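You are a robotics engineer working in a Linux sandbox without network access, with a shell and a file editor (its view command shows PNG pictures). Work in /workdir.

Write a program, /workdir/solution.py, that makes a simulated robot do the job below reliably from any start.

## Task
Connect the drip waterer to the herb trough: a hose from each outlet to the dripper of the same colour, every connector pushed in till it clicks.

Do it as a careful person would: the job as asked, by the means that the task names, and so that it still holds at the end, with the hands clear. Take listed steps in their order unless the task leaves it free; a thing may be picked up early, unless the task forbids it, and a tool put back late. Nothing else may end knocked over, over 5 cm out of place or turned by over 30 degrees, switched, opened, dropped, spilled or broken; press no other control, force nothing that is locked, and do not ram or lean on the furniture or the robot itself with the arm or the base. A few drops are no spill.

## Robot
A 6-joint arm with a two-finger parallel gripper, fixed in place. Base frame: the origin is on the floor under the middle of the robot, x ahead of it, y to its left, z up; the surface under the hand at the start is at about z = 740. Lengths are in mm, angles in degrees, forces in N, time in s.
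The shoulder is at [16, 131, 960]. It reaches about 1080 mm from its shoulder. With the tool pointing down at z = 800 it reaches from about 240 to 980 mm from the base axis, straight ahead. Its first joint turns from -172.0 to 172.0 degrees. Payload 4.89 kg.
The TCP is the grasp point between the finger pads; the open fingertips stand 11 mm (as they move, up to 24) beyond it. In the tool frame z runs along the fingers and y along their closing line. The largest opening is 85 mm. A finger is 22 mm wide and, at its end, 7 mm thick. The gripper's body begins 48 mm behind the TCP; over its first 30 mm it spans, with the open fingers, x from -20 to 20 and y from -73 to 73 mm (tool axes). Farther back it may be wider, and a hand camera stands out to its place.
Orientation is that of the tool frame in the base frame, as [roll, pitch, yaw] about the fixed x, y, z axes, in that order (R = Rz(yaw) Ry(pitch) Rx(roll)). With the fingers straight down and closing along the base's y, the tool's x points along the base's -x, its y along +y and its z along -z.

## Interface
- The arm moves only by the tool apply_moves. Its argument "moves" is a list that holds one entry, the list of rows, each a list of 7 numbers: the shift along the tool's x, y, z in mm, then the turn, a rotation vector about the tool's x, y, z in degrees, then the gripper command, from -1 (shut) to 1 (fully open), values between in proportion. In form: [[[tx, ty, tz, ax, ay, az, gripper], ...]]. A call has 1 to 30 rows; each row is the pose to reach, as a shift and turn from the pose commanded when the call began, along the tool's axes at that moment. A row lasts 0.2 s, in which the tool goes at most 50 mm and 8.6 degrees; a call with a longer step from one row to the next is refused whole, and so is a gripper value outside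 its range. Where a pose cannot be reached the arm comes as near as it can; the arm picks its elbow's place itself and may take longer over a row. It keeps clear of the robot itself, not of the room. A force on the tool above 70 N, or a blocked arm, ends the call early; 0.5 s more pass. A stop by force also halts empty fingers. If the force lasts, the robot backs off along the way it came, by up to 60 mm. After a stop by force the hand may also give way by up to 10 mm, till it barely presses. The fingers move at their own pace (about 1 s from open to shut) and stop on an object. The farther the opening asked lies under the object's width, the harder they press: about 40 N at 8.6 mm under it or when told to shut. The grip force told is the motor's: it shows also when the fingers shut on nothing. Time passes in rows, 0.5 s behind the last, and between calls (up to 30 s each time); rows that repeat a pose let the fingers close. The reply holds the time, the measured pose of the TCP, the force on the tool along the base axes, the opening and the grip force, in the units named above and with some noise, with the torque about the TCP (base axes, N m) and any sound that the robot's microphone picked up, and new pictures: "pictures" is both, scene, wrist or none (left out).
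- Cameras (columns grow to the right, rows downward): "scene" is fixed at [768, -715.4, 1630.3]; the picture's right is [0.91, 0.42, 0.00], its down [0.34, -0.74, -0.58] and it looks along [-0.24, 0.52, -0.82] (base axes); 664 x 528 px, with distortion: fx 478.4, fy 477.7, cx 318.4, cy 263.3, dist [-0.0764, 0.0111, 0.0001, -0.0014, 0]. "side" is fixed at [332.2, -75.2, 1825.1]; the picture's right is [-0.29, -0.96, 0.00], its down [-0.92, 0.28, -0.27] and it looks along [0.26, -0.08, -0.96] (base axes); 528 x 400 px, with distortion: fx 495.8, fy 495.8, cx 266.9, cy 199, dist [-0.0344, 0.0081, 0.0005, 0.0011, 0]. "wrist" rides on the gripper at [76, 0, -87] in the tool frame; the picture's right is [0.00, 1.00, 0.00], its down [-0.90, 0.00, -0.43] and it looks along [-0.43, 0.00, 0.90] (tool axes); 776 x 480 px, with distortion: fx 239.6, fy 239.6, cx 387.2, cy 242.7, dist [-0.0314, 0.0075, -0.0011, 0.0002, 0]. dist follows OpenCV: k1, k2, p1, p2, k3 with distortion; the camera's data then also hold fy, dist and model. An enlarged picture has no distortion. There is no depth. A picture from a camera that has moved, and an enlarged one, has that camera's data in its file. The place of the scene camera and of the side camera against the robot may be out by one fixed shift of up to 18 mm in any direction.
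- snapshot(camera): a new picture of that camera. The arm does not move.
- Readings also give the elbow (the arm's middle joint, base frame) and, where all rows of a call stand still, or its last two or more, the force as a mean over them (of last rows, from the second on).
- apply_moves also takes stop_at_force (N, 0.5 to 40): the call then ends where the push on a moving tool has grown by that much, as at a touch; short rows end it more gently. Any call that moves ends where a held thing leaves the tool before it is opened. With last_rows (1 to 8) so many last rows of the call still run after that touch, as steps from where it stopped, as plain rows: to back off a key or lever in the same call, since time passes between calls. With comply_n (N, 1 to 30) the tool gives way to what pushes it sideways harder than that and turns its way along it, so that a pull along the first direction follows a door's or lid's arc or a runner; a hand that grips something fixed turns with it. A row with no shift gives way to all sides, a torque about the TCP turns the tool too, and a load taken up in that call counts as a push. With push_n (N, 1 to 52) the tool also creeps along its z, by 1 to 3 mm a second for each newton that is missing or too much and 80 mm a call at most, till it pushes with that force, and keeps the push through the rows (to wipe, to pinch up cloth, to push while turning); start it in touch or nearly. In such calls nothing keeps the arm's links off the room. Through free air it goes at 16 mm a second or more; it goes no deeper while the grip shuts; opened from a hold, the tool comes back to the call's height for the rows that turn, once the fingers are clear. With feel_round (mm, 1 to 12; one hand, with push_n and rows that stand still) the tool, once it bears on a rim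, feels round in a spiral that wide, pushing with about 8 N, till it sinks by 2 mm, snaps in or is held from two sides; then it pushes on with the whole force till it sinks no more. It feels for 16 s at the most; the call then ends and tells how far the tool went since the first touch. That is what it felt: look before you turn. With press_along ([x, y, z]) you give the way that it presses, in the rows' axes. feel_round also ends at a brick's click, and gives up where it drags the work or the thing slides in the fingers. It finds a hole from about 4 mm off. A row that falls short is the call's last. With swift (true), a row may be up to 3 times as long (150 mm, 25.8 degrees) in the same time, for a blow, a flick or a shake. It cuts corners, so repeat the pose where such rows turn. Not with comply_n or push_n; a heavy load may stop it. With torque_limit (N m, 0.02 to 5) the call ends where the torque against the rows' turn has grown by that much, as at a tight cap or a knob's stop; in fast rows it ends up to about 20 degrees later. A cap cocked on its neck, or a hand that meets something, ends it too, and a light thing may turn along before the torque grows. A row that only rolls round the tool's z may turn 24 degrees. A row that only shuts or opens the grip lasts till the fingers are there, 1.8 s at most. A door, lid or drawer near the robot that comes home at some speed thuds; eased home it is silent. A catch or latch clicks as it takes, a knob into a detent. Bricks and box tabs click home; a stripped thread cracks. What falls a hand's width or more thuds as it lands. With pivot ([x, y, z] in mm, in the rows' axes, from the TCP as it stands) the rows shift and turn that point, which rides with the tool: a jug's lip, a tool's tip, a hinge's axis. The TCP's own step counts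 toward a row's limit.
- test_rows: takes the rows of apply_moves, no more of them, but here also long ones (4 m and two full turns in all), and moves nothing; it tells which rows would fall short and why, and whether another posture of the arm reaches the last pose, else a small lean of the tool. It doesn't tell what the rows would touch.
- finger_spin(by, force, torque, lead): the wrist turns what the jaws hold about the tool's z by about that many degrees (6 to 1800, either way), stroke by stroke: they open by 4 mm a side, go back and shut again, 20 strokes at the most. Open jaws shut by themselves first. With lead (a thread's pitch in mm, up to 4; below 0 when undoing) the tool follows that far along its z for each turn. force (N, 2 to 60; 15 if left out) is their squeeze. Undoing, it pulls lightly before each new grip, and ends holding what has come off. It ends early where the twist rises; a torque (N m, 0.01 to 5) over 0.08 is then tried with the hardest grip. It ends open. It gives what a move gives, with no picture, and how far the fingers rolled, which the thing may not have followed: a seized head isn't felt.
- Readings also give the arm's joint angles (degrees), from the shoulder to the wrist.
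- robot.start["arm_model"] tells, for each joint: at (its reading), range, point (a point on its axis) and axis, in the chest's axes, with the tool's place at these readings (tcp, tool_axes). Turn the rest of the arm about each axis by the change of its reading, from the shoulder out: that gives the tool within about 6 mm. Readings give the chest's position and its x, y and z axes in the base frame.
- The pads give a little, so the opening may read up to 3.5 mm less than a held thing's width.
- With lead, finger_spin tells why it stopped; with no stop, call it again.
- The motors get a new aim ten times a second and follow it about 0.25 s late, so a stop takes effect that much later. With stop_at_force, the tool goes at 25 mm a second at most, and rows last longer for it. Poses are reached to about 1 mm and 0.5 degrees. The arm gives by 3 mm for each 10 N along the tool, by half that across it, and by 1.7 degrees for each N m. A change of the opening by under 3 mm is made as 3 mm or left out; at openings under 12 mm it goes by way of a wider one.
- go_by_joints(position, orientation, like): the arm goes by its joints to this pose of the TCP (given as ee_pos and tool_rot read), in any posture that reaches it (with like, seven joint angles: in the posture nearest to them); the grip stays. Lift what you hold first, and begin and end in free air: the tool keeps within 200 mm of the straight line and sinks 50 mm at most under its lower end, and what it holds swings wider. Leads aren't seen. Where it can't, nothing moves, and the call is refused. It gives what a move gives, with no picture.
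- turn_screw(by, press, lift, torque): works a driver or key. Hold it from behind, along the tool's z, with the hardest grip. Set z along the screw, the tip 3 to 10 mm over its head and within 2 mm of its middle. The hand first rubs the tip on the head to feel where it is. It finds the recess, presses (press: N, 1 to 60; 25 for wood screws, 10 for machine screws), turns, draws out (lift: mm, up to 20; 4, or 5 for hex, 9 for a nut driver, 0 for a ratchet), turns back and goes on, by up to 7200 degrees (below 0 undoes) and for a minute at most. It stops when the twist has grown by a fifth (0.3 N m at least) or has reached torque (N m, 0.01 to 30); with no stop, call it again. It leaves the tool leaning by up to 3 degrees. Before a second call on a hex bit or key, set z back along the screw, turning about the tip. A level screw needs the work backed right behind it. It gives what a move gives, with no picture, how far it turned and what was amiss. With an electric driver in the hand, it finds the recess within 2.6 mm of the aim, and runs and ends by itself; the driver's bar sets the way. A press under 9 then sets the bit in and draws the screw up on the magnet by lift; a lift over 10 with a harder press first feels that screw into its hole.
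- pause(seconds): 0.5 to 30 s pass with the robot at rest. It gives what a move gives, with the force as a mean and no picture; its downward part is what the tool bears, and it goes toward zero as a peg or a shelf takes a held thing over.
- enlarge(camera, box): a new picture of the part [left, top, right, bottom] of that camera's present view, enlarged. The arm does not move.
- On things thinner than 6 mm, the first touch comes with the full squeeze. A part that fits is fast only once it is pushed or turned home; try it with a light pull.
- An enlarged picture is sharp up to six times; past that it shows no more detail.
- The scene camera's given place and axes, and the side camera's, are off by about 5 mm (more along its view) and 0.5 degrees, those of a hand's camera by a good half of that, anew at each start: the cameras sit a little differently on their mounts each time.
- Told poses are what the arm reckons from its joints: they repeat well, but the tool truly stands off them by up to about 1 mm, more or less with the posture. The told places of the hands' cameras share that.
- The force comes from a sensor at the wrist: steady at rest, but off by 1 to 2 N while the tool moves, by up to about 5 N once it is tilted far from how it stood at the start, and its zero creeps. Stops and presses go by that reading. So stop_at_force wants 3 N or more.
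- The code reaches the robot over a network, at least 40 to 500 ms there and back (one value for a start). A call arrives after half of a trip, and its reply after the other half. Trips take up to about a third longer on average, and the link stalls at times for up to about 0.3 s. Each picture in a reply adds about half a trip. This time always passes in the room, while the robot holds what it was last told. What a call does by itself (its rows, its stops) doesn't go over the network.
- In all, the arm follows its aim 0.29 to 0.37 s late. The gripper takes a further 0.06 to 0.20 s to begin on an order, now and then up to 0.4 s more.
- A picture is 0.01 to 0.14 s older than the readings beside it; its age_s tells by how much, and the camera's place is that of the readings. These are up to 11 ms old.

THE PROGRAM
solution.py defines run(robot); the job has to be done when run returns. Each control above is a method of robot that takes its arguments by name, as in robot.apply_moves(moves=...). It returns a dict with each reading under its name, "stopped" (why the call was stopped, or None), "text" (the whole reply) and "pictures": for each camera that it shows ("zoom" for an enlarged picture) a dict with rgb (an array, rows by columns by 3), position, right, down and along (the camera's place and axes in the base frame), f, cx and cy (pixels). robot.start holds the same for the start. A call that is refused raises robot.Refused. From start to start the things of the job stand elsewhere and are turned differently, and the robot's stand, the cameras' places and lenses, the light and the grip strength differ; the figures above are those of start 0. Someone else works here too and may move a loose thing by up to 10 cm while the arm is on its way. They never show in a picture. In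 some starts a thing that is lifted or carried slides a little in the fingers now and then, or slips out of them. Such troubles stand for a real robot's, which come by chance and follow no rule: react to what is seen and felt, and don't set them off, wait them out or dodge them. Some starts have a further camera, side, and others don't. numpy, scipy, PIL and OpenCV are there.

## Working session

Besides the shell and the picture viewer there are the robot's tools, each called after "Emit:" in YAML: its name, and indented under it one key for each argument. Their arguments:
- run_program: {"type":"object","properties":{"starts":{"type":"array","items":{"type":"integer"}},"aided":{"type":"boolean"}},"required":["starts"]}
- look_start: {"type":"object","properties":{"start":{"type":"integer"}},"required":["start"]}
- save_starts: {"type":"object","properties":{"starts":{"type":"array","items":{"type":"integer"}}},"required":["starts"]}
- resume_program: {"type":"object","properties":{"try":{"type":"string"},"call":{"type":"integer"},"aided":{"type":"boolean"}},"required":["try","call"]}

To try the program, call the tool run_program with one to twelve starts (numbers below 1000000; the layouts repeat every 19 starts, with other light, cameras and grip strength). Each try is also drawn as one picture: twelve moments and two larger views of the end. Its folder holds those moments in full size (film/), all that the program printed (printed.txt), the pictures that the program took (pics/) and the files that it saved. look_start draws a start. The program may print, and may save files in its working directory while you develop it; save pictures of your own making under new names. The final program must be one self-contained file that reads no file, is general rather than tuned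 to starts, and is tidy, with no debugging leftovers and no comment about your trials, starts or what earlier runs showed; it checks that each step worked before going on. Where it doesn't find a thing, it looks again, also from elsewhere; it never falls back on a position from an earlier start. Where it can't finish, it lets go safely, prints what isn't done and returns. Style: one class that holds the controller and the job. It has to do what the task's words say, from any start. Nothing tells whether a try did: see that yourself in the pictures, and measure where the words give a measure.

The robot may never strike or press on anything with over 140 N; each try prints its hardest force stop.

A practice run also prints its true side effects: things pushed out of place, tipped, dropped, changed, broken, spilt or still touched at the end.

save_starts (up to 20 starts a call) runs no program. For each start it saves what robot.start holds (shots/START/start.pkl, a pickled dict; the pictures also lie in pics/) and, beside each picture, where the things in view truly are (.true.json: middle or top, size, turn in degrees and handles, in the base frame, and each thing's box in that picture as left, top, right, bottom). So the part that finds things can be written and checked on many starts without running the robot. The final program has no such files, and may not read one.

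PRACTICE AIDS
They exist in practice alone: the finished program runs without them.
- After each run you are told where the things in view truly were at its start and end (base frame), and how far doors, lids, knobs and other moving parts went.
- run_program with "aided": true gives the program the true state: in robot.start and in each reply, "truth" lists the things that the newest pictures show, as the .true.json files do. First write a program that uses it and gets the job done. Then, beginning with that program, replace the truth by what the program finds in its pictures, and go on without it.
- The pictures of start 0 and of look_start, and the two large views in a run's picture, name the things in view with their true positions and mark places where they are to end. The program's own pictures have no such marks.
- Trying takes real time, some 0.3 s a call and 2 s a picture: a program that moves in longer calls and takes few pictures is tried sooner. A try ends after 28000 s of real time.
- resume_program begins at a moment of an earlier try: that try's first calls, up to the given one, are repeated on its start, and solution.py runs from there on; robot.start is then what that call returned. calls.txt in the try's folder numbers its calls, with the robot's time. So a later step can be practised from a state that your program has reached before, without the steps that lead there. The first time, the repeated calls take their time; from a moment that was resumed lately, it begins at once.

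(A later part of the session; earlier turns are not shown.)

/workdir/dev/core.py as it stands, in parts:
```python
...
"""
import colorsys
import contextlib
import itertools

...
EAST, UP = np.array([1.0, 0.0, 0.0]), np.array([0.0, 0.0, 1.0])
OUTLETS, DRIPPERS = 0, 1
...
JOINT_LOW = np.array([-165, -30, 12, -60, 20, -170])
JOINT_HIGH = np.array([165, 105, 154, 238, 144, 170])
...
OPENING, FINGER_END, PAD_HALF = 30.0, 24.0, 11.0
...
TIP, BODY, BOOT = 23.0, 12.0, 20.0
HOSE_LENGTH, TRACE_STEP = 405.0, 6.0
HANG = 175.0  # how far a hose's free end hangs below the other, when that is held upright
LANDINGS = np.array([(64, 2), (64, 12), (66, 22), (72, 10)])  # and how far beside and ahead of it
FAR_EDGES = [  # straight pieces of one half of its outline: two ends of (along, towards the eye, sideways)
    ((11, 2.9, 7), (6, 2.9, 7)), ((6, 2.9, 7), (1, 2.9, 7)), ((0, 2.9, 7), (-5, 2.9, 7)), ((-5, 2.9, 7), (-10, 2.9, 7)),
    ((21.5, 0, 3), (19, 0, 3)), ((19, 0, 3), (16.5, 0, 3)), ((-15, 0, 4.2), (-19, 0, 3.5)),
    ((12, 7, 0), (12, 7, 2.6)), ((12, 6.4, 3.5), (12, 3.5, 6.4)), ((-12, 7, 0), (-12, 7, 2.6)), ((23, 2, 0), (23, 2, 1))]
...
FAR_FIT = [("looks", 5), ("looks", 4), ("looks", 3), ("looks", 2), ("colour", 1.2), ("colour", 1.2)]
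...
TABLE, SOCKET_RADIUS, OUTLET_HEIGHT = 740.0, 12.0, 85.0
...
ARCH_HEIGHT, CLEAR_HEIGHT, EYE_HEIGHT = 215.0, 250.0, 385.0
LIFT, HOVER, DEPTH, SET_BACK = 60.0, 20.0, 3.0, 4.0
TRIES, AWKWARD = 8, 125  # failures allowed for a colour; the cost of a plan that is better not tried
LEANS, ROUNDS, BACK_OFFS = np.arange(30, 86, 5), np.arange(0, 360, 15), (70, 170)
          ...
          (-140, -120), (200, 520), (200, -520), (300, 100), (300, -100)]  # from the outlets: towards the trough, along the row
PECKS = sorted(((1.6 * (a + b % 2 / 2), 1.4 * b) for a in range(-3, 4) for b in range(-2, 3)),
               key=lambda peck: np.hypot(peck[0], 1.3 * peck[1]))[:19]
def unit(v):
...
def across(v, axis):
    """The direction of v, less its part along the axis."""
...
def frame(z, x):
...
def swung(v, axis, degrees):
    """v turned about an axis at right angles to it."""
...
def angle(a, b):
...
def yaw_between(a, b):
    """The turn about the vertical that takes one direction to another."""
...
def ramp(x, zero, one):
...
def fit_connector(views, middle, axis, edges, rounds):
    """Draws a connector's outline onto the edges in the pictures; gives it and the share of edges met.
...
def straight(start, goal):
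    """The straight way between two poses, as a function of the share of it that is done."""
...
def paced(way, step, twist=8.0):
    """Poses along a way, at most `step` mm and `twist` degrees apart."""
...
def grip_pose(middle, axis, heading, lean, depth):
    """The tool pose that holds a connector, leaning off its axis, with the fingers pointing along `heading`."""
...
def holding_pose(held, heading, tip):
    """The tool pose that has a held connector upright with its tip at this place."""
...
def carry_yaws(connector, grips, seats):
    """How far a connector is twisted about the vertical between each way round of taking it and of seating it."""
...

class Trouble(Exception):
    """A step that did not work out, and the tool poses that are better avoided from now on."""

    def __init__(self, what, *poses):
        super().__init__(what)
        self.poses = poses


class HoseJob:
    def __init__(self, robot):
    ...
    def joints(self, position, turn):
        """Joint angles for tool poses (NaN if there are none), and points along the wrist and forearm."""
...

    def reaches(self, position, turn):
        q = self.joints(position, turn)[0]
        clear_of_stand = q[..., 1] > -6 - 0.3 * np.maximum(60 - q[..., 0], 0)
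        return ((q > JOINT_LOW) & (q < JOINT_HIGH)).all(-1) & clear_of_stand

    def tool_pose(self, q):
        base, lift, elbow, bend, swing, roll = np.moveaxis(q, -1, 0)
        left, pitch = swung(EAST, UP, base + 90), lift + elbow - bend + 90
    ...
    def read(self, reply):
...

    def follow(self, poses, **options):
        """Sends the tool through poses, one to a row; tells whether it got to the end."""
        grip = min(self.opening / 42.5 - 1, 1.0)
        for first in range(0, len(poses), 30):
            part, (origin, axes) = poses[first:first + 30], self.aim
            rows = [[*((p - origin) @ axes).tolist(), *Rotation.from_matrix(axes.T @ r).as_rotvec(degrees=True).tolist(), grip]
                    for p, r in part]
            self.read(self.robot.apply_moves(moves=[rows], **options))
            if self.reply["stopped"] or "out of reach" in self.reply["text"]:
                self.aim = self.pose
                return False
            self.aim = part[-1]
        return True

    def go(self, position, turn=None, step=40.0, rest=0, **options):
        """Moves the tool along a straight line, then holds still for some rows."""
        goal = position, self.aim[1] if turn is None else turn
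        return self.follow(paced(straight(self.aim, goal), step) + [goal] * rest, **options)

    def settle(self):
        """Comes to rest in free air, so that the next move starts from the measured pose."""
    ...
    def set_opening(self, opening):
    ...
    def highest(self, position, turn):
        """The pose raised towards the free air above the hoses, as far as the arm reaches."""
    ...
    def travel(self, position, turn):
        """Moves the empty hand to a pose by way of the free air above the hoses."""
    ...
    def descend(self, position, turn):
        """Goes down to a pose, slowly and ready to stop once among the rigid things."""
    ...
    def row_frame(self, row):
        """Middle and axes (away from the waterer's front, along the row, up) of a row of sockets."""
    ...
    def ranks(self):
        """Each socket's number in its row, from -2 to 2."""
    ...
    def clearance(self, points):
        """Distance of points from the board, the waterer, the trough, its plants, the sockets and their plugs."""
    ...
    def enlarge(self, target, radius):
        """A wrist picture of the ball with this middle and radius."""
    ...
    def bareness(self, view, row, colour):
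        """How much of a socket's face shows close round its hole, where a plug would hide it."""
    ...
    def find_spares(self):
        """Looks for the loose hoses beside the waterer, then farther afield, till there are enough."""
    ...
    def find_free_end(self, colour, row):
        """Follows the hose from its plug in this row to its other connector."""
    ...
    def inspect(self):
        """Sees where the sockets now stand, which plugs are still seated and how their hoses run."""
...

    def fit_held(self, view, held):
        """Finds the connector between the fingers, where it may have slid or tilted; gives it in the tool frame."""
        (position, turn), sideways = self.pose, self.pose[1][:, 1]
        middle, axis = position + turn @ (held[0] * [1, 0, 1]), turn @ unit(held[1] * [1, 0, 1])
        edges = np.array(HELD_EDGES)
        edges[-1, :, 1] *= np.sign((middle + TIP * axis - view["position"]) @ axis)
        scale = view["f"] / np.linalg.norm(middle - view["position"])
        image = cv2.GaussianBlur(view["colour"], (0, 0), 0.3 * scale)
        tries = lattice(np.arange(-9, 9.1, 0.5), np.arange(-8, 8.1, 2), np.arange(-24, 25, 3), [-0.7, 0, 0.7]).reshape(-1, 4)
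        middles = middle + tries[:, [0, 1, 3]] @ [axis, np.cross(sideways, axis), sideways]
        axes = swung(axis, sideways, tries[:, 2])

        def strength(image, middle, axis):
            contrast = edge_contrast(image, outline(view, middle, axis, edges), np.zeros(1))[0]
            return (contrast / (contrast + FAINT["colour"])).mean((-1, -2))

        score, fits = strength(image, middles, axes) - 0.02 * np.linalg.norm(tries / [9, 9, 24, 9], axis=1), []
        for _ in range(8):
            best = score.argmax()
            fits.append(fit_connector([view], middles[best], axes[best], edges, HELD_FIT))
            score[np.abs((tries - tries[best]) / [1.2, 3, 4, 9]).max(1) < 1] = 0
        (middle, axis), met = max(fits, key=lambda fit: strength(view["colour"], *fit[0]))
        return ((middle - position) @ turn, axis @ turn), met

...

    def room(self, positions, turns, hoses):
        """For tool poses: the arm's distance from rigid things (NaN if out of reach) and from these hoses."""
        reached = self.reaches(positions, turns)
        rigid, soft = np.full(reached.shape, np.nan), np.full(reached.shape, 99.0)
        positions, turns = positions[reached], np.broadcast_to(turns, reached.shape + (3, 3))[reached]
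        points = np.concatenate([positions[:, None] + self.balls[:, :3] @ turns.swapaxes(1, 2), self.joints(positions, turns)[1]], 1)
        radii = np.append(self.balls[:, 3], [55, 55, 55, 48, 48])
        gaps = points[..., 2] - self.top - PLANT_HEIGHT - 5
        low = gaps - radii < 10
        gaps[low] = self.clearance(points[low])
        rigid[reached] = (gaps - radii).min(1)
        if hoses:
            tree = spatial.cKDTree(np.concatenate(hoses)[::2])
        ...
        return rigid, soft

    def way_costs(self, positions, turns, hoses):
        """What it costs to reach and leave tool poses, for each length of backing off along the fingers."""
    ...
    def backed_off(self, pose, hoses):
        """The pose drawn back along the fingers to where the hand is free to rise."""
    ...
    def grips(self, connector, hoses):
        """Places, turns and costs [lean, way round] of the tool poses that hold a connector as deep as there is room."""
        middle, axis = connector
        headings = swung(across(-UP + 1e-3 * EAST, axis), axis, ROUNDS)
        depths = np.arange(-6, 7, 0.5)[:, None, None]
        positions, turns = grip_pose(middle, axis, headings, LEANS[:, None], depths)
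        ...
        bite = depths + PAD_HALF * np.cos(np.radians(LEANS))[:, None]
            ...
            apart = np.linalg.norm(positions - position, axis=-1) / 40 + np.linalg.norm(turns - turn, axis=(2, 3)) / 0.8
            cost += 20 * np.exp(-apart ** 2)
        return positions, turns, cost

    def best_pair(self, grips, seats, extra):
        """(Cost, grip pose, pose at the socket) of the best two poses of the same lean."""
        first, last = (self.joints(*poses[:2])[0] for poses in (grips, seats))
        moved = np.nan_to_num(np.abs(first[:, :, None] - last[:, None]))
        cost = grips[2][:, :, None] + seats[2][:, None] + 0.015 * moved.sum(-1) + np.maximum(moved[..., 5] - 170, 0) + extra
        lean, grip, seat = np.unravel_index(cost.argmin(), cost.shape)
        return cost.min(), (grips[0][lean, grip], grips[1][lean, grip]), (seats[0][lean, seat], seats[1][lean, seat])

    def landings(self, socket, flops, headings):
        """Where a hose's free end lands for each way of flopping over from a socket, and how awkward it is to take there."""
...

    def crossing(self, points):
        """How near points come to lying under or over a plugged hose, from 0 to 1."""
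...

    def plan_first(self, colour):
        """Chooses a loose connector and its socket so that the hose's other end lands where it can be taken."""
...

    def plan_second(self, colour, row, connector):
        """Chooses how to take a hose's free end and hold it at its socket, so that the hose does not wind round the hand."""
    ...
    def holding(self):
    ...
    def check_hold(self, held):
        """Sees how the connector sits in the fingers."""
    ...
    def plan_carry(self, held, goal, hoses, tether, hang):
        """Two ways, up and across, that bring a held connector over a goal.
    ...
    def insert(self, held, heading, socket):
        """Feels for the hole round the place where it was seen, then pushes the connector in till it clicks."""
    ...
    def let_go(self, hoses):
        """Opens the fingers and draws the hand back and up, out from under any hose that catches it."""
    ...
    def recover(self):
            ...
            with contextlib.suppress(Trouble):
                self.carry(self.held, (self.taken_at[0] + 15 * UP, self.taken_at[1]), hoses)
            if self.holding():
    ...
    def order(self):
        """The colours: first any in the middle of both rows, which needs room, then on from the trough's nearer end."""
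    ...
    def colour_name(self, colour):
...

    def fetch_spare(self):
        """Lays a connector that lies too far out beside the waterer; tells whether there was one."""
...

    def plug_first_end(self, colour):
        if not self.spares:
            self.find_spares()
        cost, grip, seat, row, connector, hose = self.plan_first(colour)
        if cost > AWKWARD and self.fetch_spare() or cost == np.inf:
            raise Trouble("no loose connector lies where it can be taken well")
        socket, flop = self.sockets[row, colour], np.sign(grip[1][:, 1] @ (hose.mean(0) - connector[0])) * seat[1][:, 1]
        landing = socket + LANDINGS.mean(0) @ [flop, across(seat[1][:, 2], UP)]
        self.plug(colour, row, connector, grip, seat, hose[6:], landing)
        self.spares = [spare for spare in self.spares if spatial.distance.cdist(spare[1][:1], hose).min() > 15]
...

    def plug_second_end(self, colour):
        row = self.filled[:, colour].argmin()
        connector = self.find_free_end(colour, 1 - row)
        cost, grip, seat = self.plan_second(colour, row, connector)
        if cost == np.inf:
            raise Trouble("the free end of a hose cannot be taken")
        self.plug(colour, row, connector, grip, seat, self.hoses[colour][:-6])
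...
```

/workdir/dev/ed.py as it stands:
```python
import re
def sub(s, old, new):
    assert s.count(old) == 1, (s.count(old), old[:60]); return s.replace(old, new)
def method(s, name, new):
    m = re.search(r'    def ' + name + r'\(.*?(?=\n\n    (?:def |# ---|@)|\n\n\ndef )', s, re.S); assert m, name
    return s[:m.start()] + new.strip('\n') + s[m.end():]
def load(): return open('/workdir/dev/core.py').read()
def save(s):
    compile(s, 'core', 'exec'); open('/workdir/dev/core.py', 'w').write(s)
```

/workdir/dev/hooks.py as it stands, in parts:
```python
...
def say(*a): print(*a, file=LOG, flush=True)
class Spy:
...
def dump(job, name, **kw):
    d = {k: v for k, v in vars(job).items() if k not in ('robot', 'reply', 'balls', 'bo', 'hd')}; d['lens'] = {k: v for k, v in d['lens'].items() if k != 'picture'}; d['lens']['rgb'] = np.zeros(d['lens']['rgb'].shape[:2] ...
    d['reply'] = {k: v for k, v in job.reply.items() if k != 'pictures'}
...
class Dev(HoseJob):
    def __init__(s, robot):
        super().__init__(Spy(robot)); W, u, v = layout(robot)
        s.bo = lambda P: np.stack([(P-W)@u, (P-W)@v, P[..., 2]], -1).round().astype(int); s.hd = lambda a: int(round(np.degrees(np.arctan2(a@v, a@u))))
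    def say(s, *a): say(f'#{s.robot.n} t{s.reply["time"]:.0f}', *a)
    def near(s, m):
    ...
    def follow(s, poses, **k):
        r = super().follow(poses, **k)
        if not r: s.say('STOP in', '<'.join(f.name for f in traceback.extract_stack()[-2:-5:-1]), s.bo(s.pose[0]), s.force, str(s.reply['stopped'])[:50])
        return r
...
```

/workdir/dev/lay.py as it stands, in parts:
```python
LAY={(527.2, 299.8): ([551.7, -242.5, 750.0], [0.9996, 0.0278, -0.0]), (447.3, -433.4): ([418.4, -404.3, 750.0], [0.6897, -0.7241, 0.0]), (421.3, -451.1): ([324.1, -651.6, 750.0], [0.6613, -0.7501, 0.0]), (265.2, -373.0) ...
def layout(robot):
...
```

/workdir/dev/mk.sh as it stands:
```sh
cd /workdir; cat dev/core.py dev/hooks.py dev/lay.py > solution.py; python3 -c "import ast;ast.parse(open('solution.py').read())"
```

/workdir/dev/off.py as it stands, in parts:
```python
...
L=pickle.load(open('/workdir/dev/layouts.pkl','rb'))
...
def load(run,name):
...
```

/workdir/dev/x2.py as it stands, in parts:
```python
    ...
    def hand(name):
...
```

```bash
cd /workdir; cp dev/core.py dev/core_v3.py; cat > /tmp/e.py <<'E'
exec(open('/workdir/dev/ed.py').read()); s=load()
s=sub(s,"import colorsys\nimport contextlib\n","import collections\nimport colorsys\nimport contextlib\n")
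s=sub(s,"""LANDINGS = np.array([(64, 2), (64, 12), (66, 22), (72, 10)])  # and how far beside and ahead of it
""","""LANDINGS = np.array([(62, 2), (66, 22), (74, 10)])  # and how far beside and ahead of it
DETOURS = np.array([(0, 0), (30, 0), (60, 0), (30, 35), (30, -35), (60, 45), (60, -45)])  # shifts that make it land elsewhere
""")
s=sub(s,"TRIES, AWKWARD = 8, 125  # failures allowed for a colour; the cost of a plan that is better not tried",
"TRIES, AWKWARD = 8, 70  # failures allowed for a colour; the cost of a plan that is worth bettering")
s=sub(s,"""PECKS = sorted(""","""PARKING = [(out, side * along, 0) for out in (-25, 50) for along in (165, 215, 265) for side in (1, -1)]
PECKS = sorted(""")
s=sub(s,"""class Trouble(Exception):""","""# A loose end is a connector with the points along its hose. The rest of a plan holds for a hose's first end only.
Plan = collections.namedtuple("Plan", "cost grip seat row connector hose landing detour", defaults=(None, None))


class Trouble(Exception):""")
s=method(s,'reaches','''
    def reaches(self, position, turn):
        q = self.joints(position, turn)[0]
        base, lift = q[..., 0], q[..., 1]
        clear_of_stand = (lift > -6 - 0.3 * np.maximum(60 - base, 0)) & (base > -103 - 0.55 * np.maximum(lift - 22, 0))
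        return ((q > JOINT_LOW) & (q < JOINT_HIGH)).all(-1) & clear_of_stand
''')
s=method(s,'follow','''
    def follow(self, poses, **options):
        """Sends the tool through poses, one to a row; tells whether it got to the end.

        The force's zero changes as the tool tilts, so a call that watches the force turns only a little.
        """
        grip = min(self.opening / 42.5 - 1, 1.0)
        while poses:
            origin, axes = self.aim
            rows = np.array([[*(p - origin) @ axes, *Rotation.from_matrix(axes.T @ r).as_rotvec(degrees=True), grip]
                             for p, r in poses[:30]])
            count = np.cumprod(np.linalg.norm(rows[:, 3:6], axis=1) < (22 if options else 170)).sum()
            self.read(self.robot.apply_moves(moves=[rows[:count].tolist()], **options))
            if self.reply["stopped"] or "out of reach" in self.reply["text"]:
                self.aim = self.pose
                return False
            self.aim, poses = poses[count - 1], poses[count:]
        return True
''')
s=sub(s,"""        middle, axis = connector
        headings = swung(across(-UP + 1e-3 * EAST, axis), axis, ROUNDS)
""","""        sunk = max(self.top - OUTLET_HEIGHT + 6 - connector[0][2], 0) * UP  # it may lie off the board, on the table
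        middle, axis = connector[0] + sunk, connector[1]
        headings = swung(across(-UP + 1e-3 * EAST, axis), axis, ROUNDS)
""")
s=sub(s,"""            cost += 20 * np.exp(-apart ** 2)
        return positions, turns, cost""","""            cost += 20 * np.exp(-apart ** 2)
        return positions - sunk, turns, cost""")
s=method(s,'best_pair','''
    def best_pair(self, grips, seats, extra):
        """(Cost, grip pose, pose at the socket) of the best two poses of the same lean, and the latter's way round."""
        first, last = (self.joints(*poses[:2])[0] for poses in (grips, seats))
        moved = np.nan_to_num(np.abs(first[:, :, None] - last[:, None]))
        cost = grips[2][:, :, None] + seats[2][:, None] + 0.015 * moved.sum(-1) + np.maximum(moved[..., 5] - 170, 0) + extra
        lean, grip, seat = np.unravel_index(cost.argmin(), cost.shape)
        return (cost.min(), (grips[0][lean, grip], grips[1][lean, grip]), (seats[0][lean, seat], seats[1][lean, seat])), seat
''')
s=method(s,'landings','''
    def landing(self, socket, flop, heading):
        """(Cost, place, detour) of the best landing for the free end of a hose that flops over from a socket."""
        places = socket + (DETOURS[:, None] + LANDINGS) @ [flop, heading]
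        places[..., 2] = self.top - OUTLET_HEIGHT + TIP
        axis = unit(-UP - 0.25 * flop)
        headings = across(swung(flop, UP, np.arange(60, 301, 15)), axis)
        poses = grip_pose(places[:, :, None, None], axis, headings, np.array([[30], [35], [42]]), 0.0)
        rigid, soft = self.room(*poses, list(self.hoses.values()))
        middle, axes = self.row_frame(OUTLETS)
        cost = 100 / (1 + 2 * ((rigid > 1.5) & (soft > 0)).sum((2, 3))) + np.maximum((middle - places) @ axes[:, 0], 0)
        cost = cost.mean(1) + 0.12 * np.linalg.norm(DETOURS, axis=1)
        return cost.min(), places[cost.argmin()].mean(0), DETOURS[cost.argmin()] @ [flop, heading]
''')
s=method(s,'scarce','''
    def scarce(self, colour, place):
        """Whether the loose hoses on a place's side of the waterer are all needed by other colours."""
        middle, axes = self.row_frame(OUTLETS)
        side, *sides = np.sign((np.array([place] + [connector[0] for connector, _ in self.spares]) - middle) @ axes[:, 1])
        wanted = np.sign(self.ranks().sum(0))[~self.filled.any(0) & (np.arange(5) != colour)]
        return sides.count(side) <= 2 * (wanted == side).sum()
''')
s=method(s,'plan_first','''
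    def plan_first(self, colour, ends):
        """For each loose end, the best way to plug it in so that the hose's other end lands where it can be taken."""
        arches, plans = list(self.hoses.values()), [[] for _ in ends]
        grips = [self.grips(connector, arches + [hose[6:]]) for connector, hose in ends]
        for row, socket in enumerate(self.sockets[:, colour]):
            seats = self.grips((socket + BODY * UP, -UP), arches)
            for side in 1, -1:
                landings = [self.landing(socket, side * turn[:, 1], across(turn[:, 2], UP)) if cost < np.inf else (cost, socket, UP)
                            for turn, cost in zip(seats[1][0], seats[2].min(0))]
                awkward, places, detours = map(np.array, zip(*landings))
                for (connector, hose), grip, options in zip(ends, grips, plans):
                    twist = np.abs(carry_yaws(connector, grip, seats))
                    curl = side * grip[1][0, :, :, 1] @ (hose.mean(0) - connector[0])
                    cost = (awkward + 50 * self.crossing(np.linspace(hose[-1], places, 20)).max(0)
                            + 40 * self.scarce(colour, connector[0]) + np.where(curl >= 0, 0, np.inf)[:, None]
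                            + 0.03 * twist + 0.2 * np.maximum(twist - 100, 0)
                            + np.interp(np.linalg.norm(connector[0] - socket), [25, 35, 635], [-100, 0, 40]))
                    pair, way = self.best_pair(grip, seats, cost)
                    options.append(Plan(*pair, row, connector, hose, places[way], detours[way]))
        return [min(options, key=lambda plan: plan.cost) for options in plans]
''')
s=method(s,'plan_second','''
    def plan_second(self, colour, ends):
        """For each place of a hose's free end, the best way to plug it in so that the hose does not wind round the hand."""
        row, others, plans = self.filled[:, colour].argmin(), self.others(colour), []
        plugged, socket = self.sockets[[1 - row, row], colour]
        seats = self.grips((socket + BODY * UP, -UP), others)
        for connector, hose in ends:
            grips = self.grips(connector, others + [hose[6:]])
            twist, towards = carry_yaws(connector, grips, seats), plugged - connector[0]
            before = yaw_between(-grips[1][..., 2], towards)[..., None] % 360
            after = before + yaw_between(towards, plugged - socket) - twist
            wound = sum(np.maximum(np.abs(bearing - 180) - 120, 0) for bearing in (before, after))
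            cost = (0.03 * np.abs(after - before) + 0.05 * np.abs(after - 180) + 0.3 * wound
                    + 0.5 * np.maximum(LEANS - 35, 0)[:, None, None])
            plans.append(Plan(*self.best_pair(grips, seats, cost)[0], row, connector, hose))
        return plans

    def better_places(self, colour, connector, hose):
        """A loose end as it would lie on the free places beside the waterer."""
        middle, axes = self.row_frame(OUTLETS)
        places = middle + PARKING @ axes.T + (7 + 16 * abs(connector[1][2]) - OUTLET_HEIGHT) * UP
        taken = self.others(colour) + [other for _, other in self.spares if spatial.distance.cdist(other[:1], hose).min() > 15]
        free = ramp(self.clearance(places + 40 * UP), 30, 40) > 0
        if taken:
            free &= spatial.distance.cdist(places[:, :2], np.concatenate(taken)[:, :2]).min(1) > 35
        for plug in self.sockets[self.filled[:, colour], colour]:
            free &= np.linalg.norm(places - plug, axis=1) < 0.65 * HOSE_LENGTH
        shifts = sorted((shift for shift in places[free] - connector[0] if 30 < np.linalg.norm(shift) < 260), key=np.linalg.norm)
        fading = ramp(np.arange(len(hose)), len(hose), 10)[:, None]
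        return [((connector[0] + shift, connector[1]), hose + fading * shift) for shift in shifts[:5]]
''')
s=sub(s,"free = ramp(self.clearance(places + 40 * UP), 30, 40) > 0","free = self.clearance(places + 40 * UP) > 30")
s=sub(s,'''    def room(self, positions, turns, hoses):''','''    def others(self, colour):
        """The plugged hoses of the other colours."""
        return [hose for other, hose in self.hoses.items() if other != colour]

    def room(self, positions, turns, hoses):''')
s=method(s,'take','''
    def approach(self, grip, hoses):
        """Brings the open fingers to just before a grip pose."""
        before, near = self.backed_off(grip, hoses), grip[0] - BACK_OFFS[0] * grip[1][:, 2]
        self.opening = OPENING
        if not (self.travel(*self.highest(*before)) and self.descend(*before) and self.go(near, step=5, stop_at_force=9)):
            raise Trouble("the hand met something on its way to a hose", grip)
        self.settle()

    def pinch(self, grip):
        """Goes on to a grip pose and shuts the fingers."""
        self.go(*grip, step=5, rest=1, stop_at_force=7)
        if np.linalg.norm(self.aim[0] - grip[0]) > 7:
            raise Trouble("the fingers met something beside a hose", grip)
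        self.set_opening(0)
        self.taken_at = self.aim

    def take(self, connector, grip, hoses):
        """Grips a connector, if it still is where it was seen; gives it in the tool frame."""
        self.approach(grip, hoses)
        view = self.enlarge(connector[0], 45)
        (middle, _), met = fit_connector([view], *connector, FAR_EDGES, FAR_FIT)
        ray, shift = unit(middle - view["position"]), middle - connector[0]
        shift -= ray * (shift[2] / ray[2] if ray[2] < -0.5 else shift @ ray)
        if met < 0.5:
            raise Trouble("a connector is not to be seen where it was", grip)
        if np.linalg.norm(shift) > 7:
            raise Trouble("a connector is no longer where it was seen")
        self.pinch((grip[0] + shift, grip[1]))
        if not self.holding():
            raise Trouble("the fingers missed a connector", grip)
        return self.check_hold(((connector[0] + shift - self.pose[0]) @ self.pose[1], connector[1] @ self.pose[1]))

    def lay_aside(self, colour, connector, hose, shift):
        """Shifts a loose end, held by its connector or else by its hose; tells whether there was a hold for it."""
        holds = [(0, connector)] + [(i, (hose[i], unit(hose[i - 1] - hose[i + 1]))) for i in (6, 12, 18) if i + 1 < len(hose)]
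        options = []
        for (i, (middle, axis)), sign in itertools.product(holds, (1, -1)):
            hoses = self.others(colour) + [hose[i + 8:]]
            positions, turns, costs = self.grips((middle, sign * axis), hoses)
            costs += self.way_costs(positions + shift + 10 * UP, turns, self.others(colour)).min(0) + i
            best = np.unravel_index(costs.argmin(), costs.shape)
            options.append((costs[best], (positions[best], turns[best]), hoses))
        cost, grip, hoses = min(options, key=lambda option: option[0])
        if cost == np.inf:
            return False
        self.approach(grip, hoses)
        self.pinch(grip)
        lifted = grip[0] + np.interp(self.clearance(connector[0] + 70 * UP), [20, 70], [120, 40]) * UP
        if self.go(lifted, step=5, stop_at_force=6):
            self.go(lifted + shift * [1, 1, 0], step=5, stop_at_force=6)
        self.go(np.append(self.aim[0][:2], grip[0][2] + shift[2] + 2), step=4, stop_at_force=4)
        self.let_go(self.others(colour))
        return True
''')
s=method(s,'plug','''
    def plug(self, colour, plan):
        """Takes a connector, brings it to its socket and clicks it in."""
        others, socket, heading = self.others(colour), self.sockets[plan.row, colour], across(plan.seat[1][:, 2], UP)
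        held = self.take(plan.connector, plan.grip, others + [plan.hose[6:]])
        hover, turn = holding_pose(held, heading, socket + HOVER * UP)
        if plan.landing is None:
            self.carry(held, [(hover, turn)], others, tether=self.sockets[1 - plan.row, colour] + (BODY + BOOT) * UP)
        else:
            hang = held[0] + ((plan.landing - plan.detour - socket) * [1, 1, 0] - HANG * UP) @ turn
            goals = hover + TOUCH_DOWN * UP + plan.detour, hover + TOUCH_DOWN * UP, hover
            self.carry(held, [(goal, turn) for goal in goals], others, hang=hang)
        view = self.enlarge(socket, 30)
        if angle(view["position"] - socket, UP) < 72 and self.bareness(view, plan.row, colour) < 0.25:
            raise Trouble("a socket is covered or no longer where it was seen", plan.seat)
        self.insert(held, heading, socket)
        self.filled[plan.row, colour] = True
        self.let_go(others)
''')
s=sub(s,"LIFT, HOVER, DEPTH, SET_BACK = 60.0, 20.0, 3.0, 4.0","LIFT, HOVER, TOUCH_DOWN, DEPTH, SET_BACK = 60.0, 20.0, 40.0, 3.0, 4.0")
s=method(s,'carry','''
    def carry(self, held, goals, hoses, tether=None, hang=None):
        """Lifts a held connector over what is in the way and lowers it to one goal after the other."""
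        up, over = self.plan_carry(held, goals[0], hoses, tether, hang)
        rows = paced(straight(self.aim, up(0)), 12) + paced(up, 15, 5) + paced(over, 20, 4)
        guard = {"stop_at_force": 6} if self.filled.any() else {}
        if not (self.follow(rows, **guard) and all(self.descend(*goal) for goal in goals)):
            raise Trouble("a connector was lost or stopped on its way", self.taken_at)
        self.settle()
''')
s=sub(s,"self.carry(self.held, (self.taken_at[0] + 15 * UP, self.taken_at[1]), hoses)","self.carry(self.held, [(self.taken_at[0] + 15 * UP, self.taken_at[1])], hoses)")
s=method(s,'fetch_spare','''
    def choose(self, colour, ends, planner):
        """The best plan for any of these loose ends. Where that is awkward, an end is laid in a better place instead."""
        best = min(planner(colour, ends), key=lambda plan: plan.cost)
        if best.cost > AWKWARD:
            moves = [(end, moved) for end in ends for moved in self.better_places(colour, *end)]
            plans = planner(colour, [moved for _, moved in moves])
            shifts = [moved[0][0] - end[0][0] for end, moved in moves]
            costs = [plan.cost + 35 + 0.1 * np.linalg.norm(shift) for plan, shift in zip(plans, shifts)]
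            for i in np.argsort(costs)[:6]:
                if costs[i] < best.cost and self.lay_aside(colour, *moves[i][0], shifts[i]):
                    raise Trouble("a loose end had to be laid in a better place")
        if best.cost == np.inf:
            raise Trouble("no loose end lies where it can be taken")
        return best
''')
s=method(s,'plug_first_end','''
    def plug_first_end(self, colour):
        if not self.spares:
            self.find_spares()
        plan = self.choose(colour, self.spares, self.plan_first)
        self.plug(colour, plan)
        self.spares = [spare for spare in self.spares if spatial.distance.cdist(spare[1][:1], plan.hose).min() > 15]
        self.hoses[colour] = np.array([self.sockets[plan.row, colour], plan.landing])
''')
s=method(s,'plug_second_end','''
    def plug_second_end(self, colour):
        connector = self.find_free_end(colour, self.filled[:, colour].argmax())
        self.plug(colour, self.choose(colour, [(connector, self.hoses[colour][::-1])], self.plan_second))
        self.inspect()
''')
save(s)
E
python3 /tmp/e.py
python3 - <<'E'
import re
s=open('/workdir/dev/hooks.py').read()
s=s.replace("""        super().__init__(Spy(robot)); W, u, v = layout(robot)
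        s.bo = lambda P: np.stack([(P-W)@u, (P-W)@v, P[..., 2]], -1).round().astype(int); s.hd = lambda a: int(round(np.degrees(np.arctan2(a@v, a@u))))
""","""        super().__init__(Spy(robot)); s.W, s.u, s.v = np.zeros(3), EAST, np.cross(Z, EAST)
    def bo(s, P): return np.stack([(P-s.W)@s.u, (P-s.W)@s.v, P[..., 2]], -1).round().astype(int)
    def hd(s, a): return int(round(np.degrees(np.arctan2(a@s.v, a@s.u))))
    def find_sockets(s):
        super().find_sockets(); s.W, A = s.row_frame(0); s.u, s.v = A[:, 0], np.cross(Z, A[:, 0]); s.say('shoulder', s.bo(s.shoulder))
""")
a=s.index("    def plan_first"); b=s.index("    def fit_held")
s=s[:a]+"""    def choose(s, colour, ends, planner):
        first = planner.__name__ == 'plan_first'; dump(s, 'plan1' if first else 'plan2', colour=colour, ends=ends); p = super().choose(colour, ends, planner)
        s.say('PLAN1' if first else 'PLAN2', s.colour_name(colour), 'OD'[p.row], 'from', s.bo(p.connector[0]), 'lean %.0f' % angle(p.grip[1][:, 2], p.connector[1]), 'g', s.hd(p.grip[1][:, 2]), 'h', s.hd(p.seat[1][:, 2]), *(('land', s.bo(p.landing)[:2], 'detour %.0f' % np.linalg.norm(p.detour)) if first else ()), 'cost %.0f' % p.cost); return p
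    def lay_aside(s, colour, con, hose, shift):
        r = super().lay_aside(colour, con, hose, shift); s.say('LAY', s.bo(con[0]), '->', s.bo(con[0] + shift), r, r and s.bo(s.taken_at[0])); return r
"""+s[b:]
s=s.replace("('robot', 'reply', 'balls', 'bo', 'hd')","('robot', 'reply', 'balls')").replace("CAP = 4","CAP = 5").replace("> 2600","> 2700")
s=s.replace("str(s.reply['stopped'])[:50])","str(s.reply['stopped'] or s.reply['text'].split('out of reach')[-1][37:90])[:50])")
open('/workdir/dev/hooks.py','w').write(s)
E
sed -i 's# dev/lay.py##' dev/mk.sh
cat > dev/t9.py <<'E'
exec(open('/workdir/dev/off.py').read())
def mk(s):
    W,u,v=L[s]; d=pickle.load(open(f'/workdir/shots/{s}/start.pkl','rb')); R=type('R',(),{'start':d}); j=HoseJob(R)
    P=lambda a,b,z:W*[1,1,0]+a*u+b*v+z*Z
    j.sockets=np.array([[P(0,b,836) for b in (-40,40,-80,80,0)],[P(161,b,837) for b in (-140,-70,0,70,140)]]); j.top=836.
    for a,b in ((404,364),(324,284),(244,204),(-221,-261),(-311,-351)):
        for p,q in ((a,b),(b,a)):
            h=np.array([P(x,p,755) for x in range(-6,170,6)]+[P(175+20*np.sin(t),(p+q)/2+(p-q)/2*np.cos(t),755) for t in np.linspace(0,np.pi,10)]+[P(x,q,755) for x in range(168,-7,-6)])
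            j.spares.append(((P(-26,p,758),-u),h))
    return j,W,u,v,P
def cr(j,held,goal,hoses,tether,hang):
    up,ov=j.plan_carry(held,goal,hoses,tether,hang); sh=np.linspace(0,1,30)[:,None]; bad=sum((~j.reaches(*w(sh))).sum() for w in (up,ov)); p,t=up(1)
    return ('' if (t@held[1])[2]<-.999 else '*')+(f' BAD{bad}' if bad else '')
if __name__=='__main__':
  for s in map(int,sys.argv[1:]):
    j,W,u,v,P=mk(s); hd=lambda a:int(round(np.degrees(np.arctan2(a@v,a@u)))); out=f'L{s:2d} '; t=time.time()
    def lay(colour,con,hose,shift):
        global out; out+=f' LAY v{(con[0]-W)@v:.0f}>{(con[0]+shift-W)@u:.0f},{(con[0]+shift-W)@v:.0f}'; k=[i for i,x in enumerate(j.spares) if x[0] is con]
        if k: j.spares[k[0]]=((con[0]+shift,con[1]),hose+shift*np.linspace(1,0,len(hose))[:,None])
        return bool(k)
    j.lay_aside=lay
    for c in j.order():
        try: p=j.choose(c,j.spares,j.plan_first)
        except Trouble: p=j.choose(c,j.spares,j.plan_first)
        cost,grip,seat,row,con,hose,B,det=p
        S=j.sockets[row,c]; f=across(B-S,Z)
        out+=f'| {"byprg"[c]} {"OD"[row]} v{(con[0]-W)@v:.0f} l{angle(grip[1][:,2],con[1]):.0f} h{hd(seat[1][:,2])} d{np.linalg.norm(det):.0f} ({(B-W)@u:.0f},{(B-W)@v:.0f}) c{cost:.0f}'
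        H=across(seat[1][:,2],Z); held=((con[0]-grip[0])@grip[1],con[1]@grip[1]); j.aim=grip; hv=holding_pose(held,H,S+60*Z+det); out+=cr(j,held,hv,list(j.hoses.values()),None,held[0]+((B-det-S)*[1,1,0]-175*Z)@hv[1])
        j.spares=[x for x in j.spares if np.linalg.norm(x[0][0]-con[0])>1 and np.linalg.norm(x[0][0]-hose[-1])>25]; j.filled[row,c]=True
        ax=unit(-Z-.3*f); t_=np.linspace(0,1,68)[:,None]; a,b=S+32*Z,B-20*ax
        j.hoses[c]=(1-t_)**3*a+3*t_*(1-t_)**2*(a+200*Z+20*f)+3*t_**2*(1-t_)*(b-300*ax)+t_**3*b
        cost,grip,seat=j.choose(c,[((B,ax),j.hoses[c][::-1])],j.plan_second)[:3]; out+=f' > g{hd(grip[1][:,2])} h{hd(seat[1][:,2])} c{cost:.0f}'
        held=((B-grip[0])@grip[1],ax@grip[1]); j.aim=grip; out+=cr(j,held,holding_pose(held,across(seat[1][:,2],Z),j.sockets[1-row,c]+20*Z),[h for k,h in j.hoses.items() if k!=c],S+32*Z,None)
        j.filled[:,c]=True; a,b=j.sockets[:,c]+32*Z; r=np.linspace(0,np.pi,68)[:,None]; j.hoses[c]=a+(b-a)*(1-np.cos(r))/2+146*np.sin(r)*Z
    print(out,'%.0fs'%(time.time()-t),flush=True)
E
export OMP_NUM_THREADS=1 OPENBLAS_NUM_THREADS=1; (python3 dev/t9.py 7 0 9 3 > /tmp/a.txt 2>&1 & python3 dev/t9.py 2 13 17 5 > /tmp/b.txt 2>&1; wait); cat /tmp/a.txt /tmp/b.txt
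```

```text
L 7 | y O v244 l35 h135 d46 (36,141) c45* > g-29 h-60 c26| b D v-221 l35 h0 d0 (172,-207) c28* > g99 h75 c16| p O v-311 l35 h60 d46 (72,-149) c39 > g56 h-45 c64| r O v284 l35 h-60 d46 (73,149) c38 > g-56 h-60 c19| g D v364 l35 h-15 d0 (190,202) c35 > g-126 h-75 c55 45s
L 0 | y O v204 l40 h-2 d30 (14,137) c33 > g-31 h-62 c27| b D v-221 l35 h-2 d0 (170,-208) c35 > g42 h-17 c20| p O v-311 l50 h13 d0 (27,-143) c43 > g144 h-62 c39| r O v284 l35 h-17 d0 (30,141) c29 > g-36 h-47 c17| g D v364 l35 h-17 d0 (191,201) c35 > g-105 h-2 c21 67s
L 9 | y O v204 l40 h-10 d30 (28,134) c33 > g-39 h-55 c31| b D v-221 l45 h-10 d0 (160,-208) c40* > g34 h-10 c19| p O v-311 l55 h65 d46 (78,-143) c58* > g61 h-40 c66| r O v284 l35 h-10 d0 (23,144) c29 > g-29 h-40 c17| g D v364 l35 h-10 d0 (184,204) c34 > g-99 h5 c20 65s
L 3 | y O v204 l40 h-2 d30 (14,137) c32 > g-31 h-62 c27| b D v-221 l35 h-2 d0 (170,-208) c28 > g98 h-17 c13| p O v-311 l35 h13 d0 (26,-143) c31 > g146 h-47 c29*| r O v284 l35 h-17 d0 (30,141) c29 > g-36 h-47 c17| g D v364 l40 h-17 d0 (191,201) c41 > g-83 h-2 c26 69s
L 2 | y O v204 l45 h-11 d30 (30,133) c40 > g-97 h-56 c31| b D v-221 l75 h4 d30 (178,-236) c55 > g20 h-11 c17 LAY v-311>-25,-215| p O v-215 l75 h4 d0 (16,-146) c49 > g23 h-41 c63*| r O v284 l45 h-11 d0 (24,144) c38 > g-31 h-41 c17| g D v364 l50 h-11 d0 (185,204) c45 > g-89 h4 c22 70s
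L13 | y O v204 l40 h-4 d30 (19,136) c33 > g-34 h-64 c28| b O v-221 l65 h11 d30 (29,-134) c52 > g63 h41 c19| p O v-311 l75 h-4 d0 (6,-148) c58 > g15 h-34 c62*| r O v284 l35 h-19 d0 (33,140) c31 > g-39 h-49 c17| g D v364 l35 h-4 d0 (177,206) c37 > g-93 h11 c19 68s
L17 | y O v204 l40 h-12 d30 (31,133) c33 > g-97 h-57 c31| b D v-221 l40 h3 d0 (176,-207) c39* > g35 h-27 c21*| p O v-311 l80 h63 d46 (76,-145) c70* > g59 h-42 c65*| r O v284 l35 h-12 d0 (25,144) c29 > g-31 h-42 c17| g D v364 l35 h-12 d0 (186,204) c34 > g-100 h-12 c21 77s
L 5 | y O v204 l40 h2 d30 (7,138) c35 > g-83 h-58 c30| b D v-221 l65 h2 d30 (176,-237) c48* > g19 h-13 c17| p O v-311 l75 h2 d0 (14,-147) c58* > g22 h-43 c62*| r O v284 l40 h-13 d0 (26,143) c33 > g-32 h-43 c17| g D v364 l40 h-13 d0 (187,203) c42 > g-101 h2 c22 68s
```

```bash
cd /workdir; sh dev/mk.sh; df -h /workdir | tail -1; du -sh runs
```

```text
/dev/vda        252G  4.6G   77G   6% /
3.1G	runs
```

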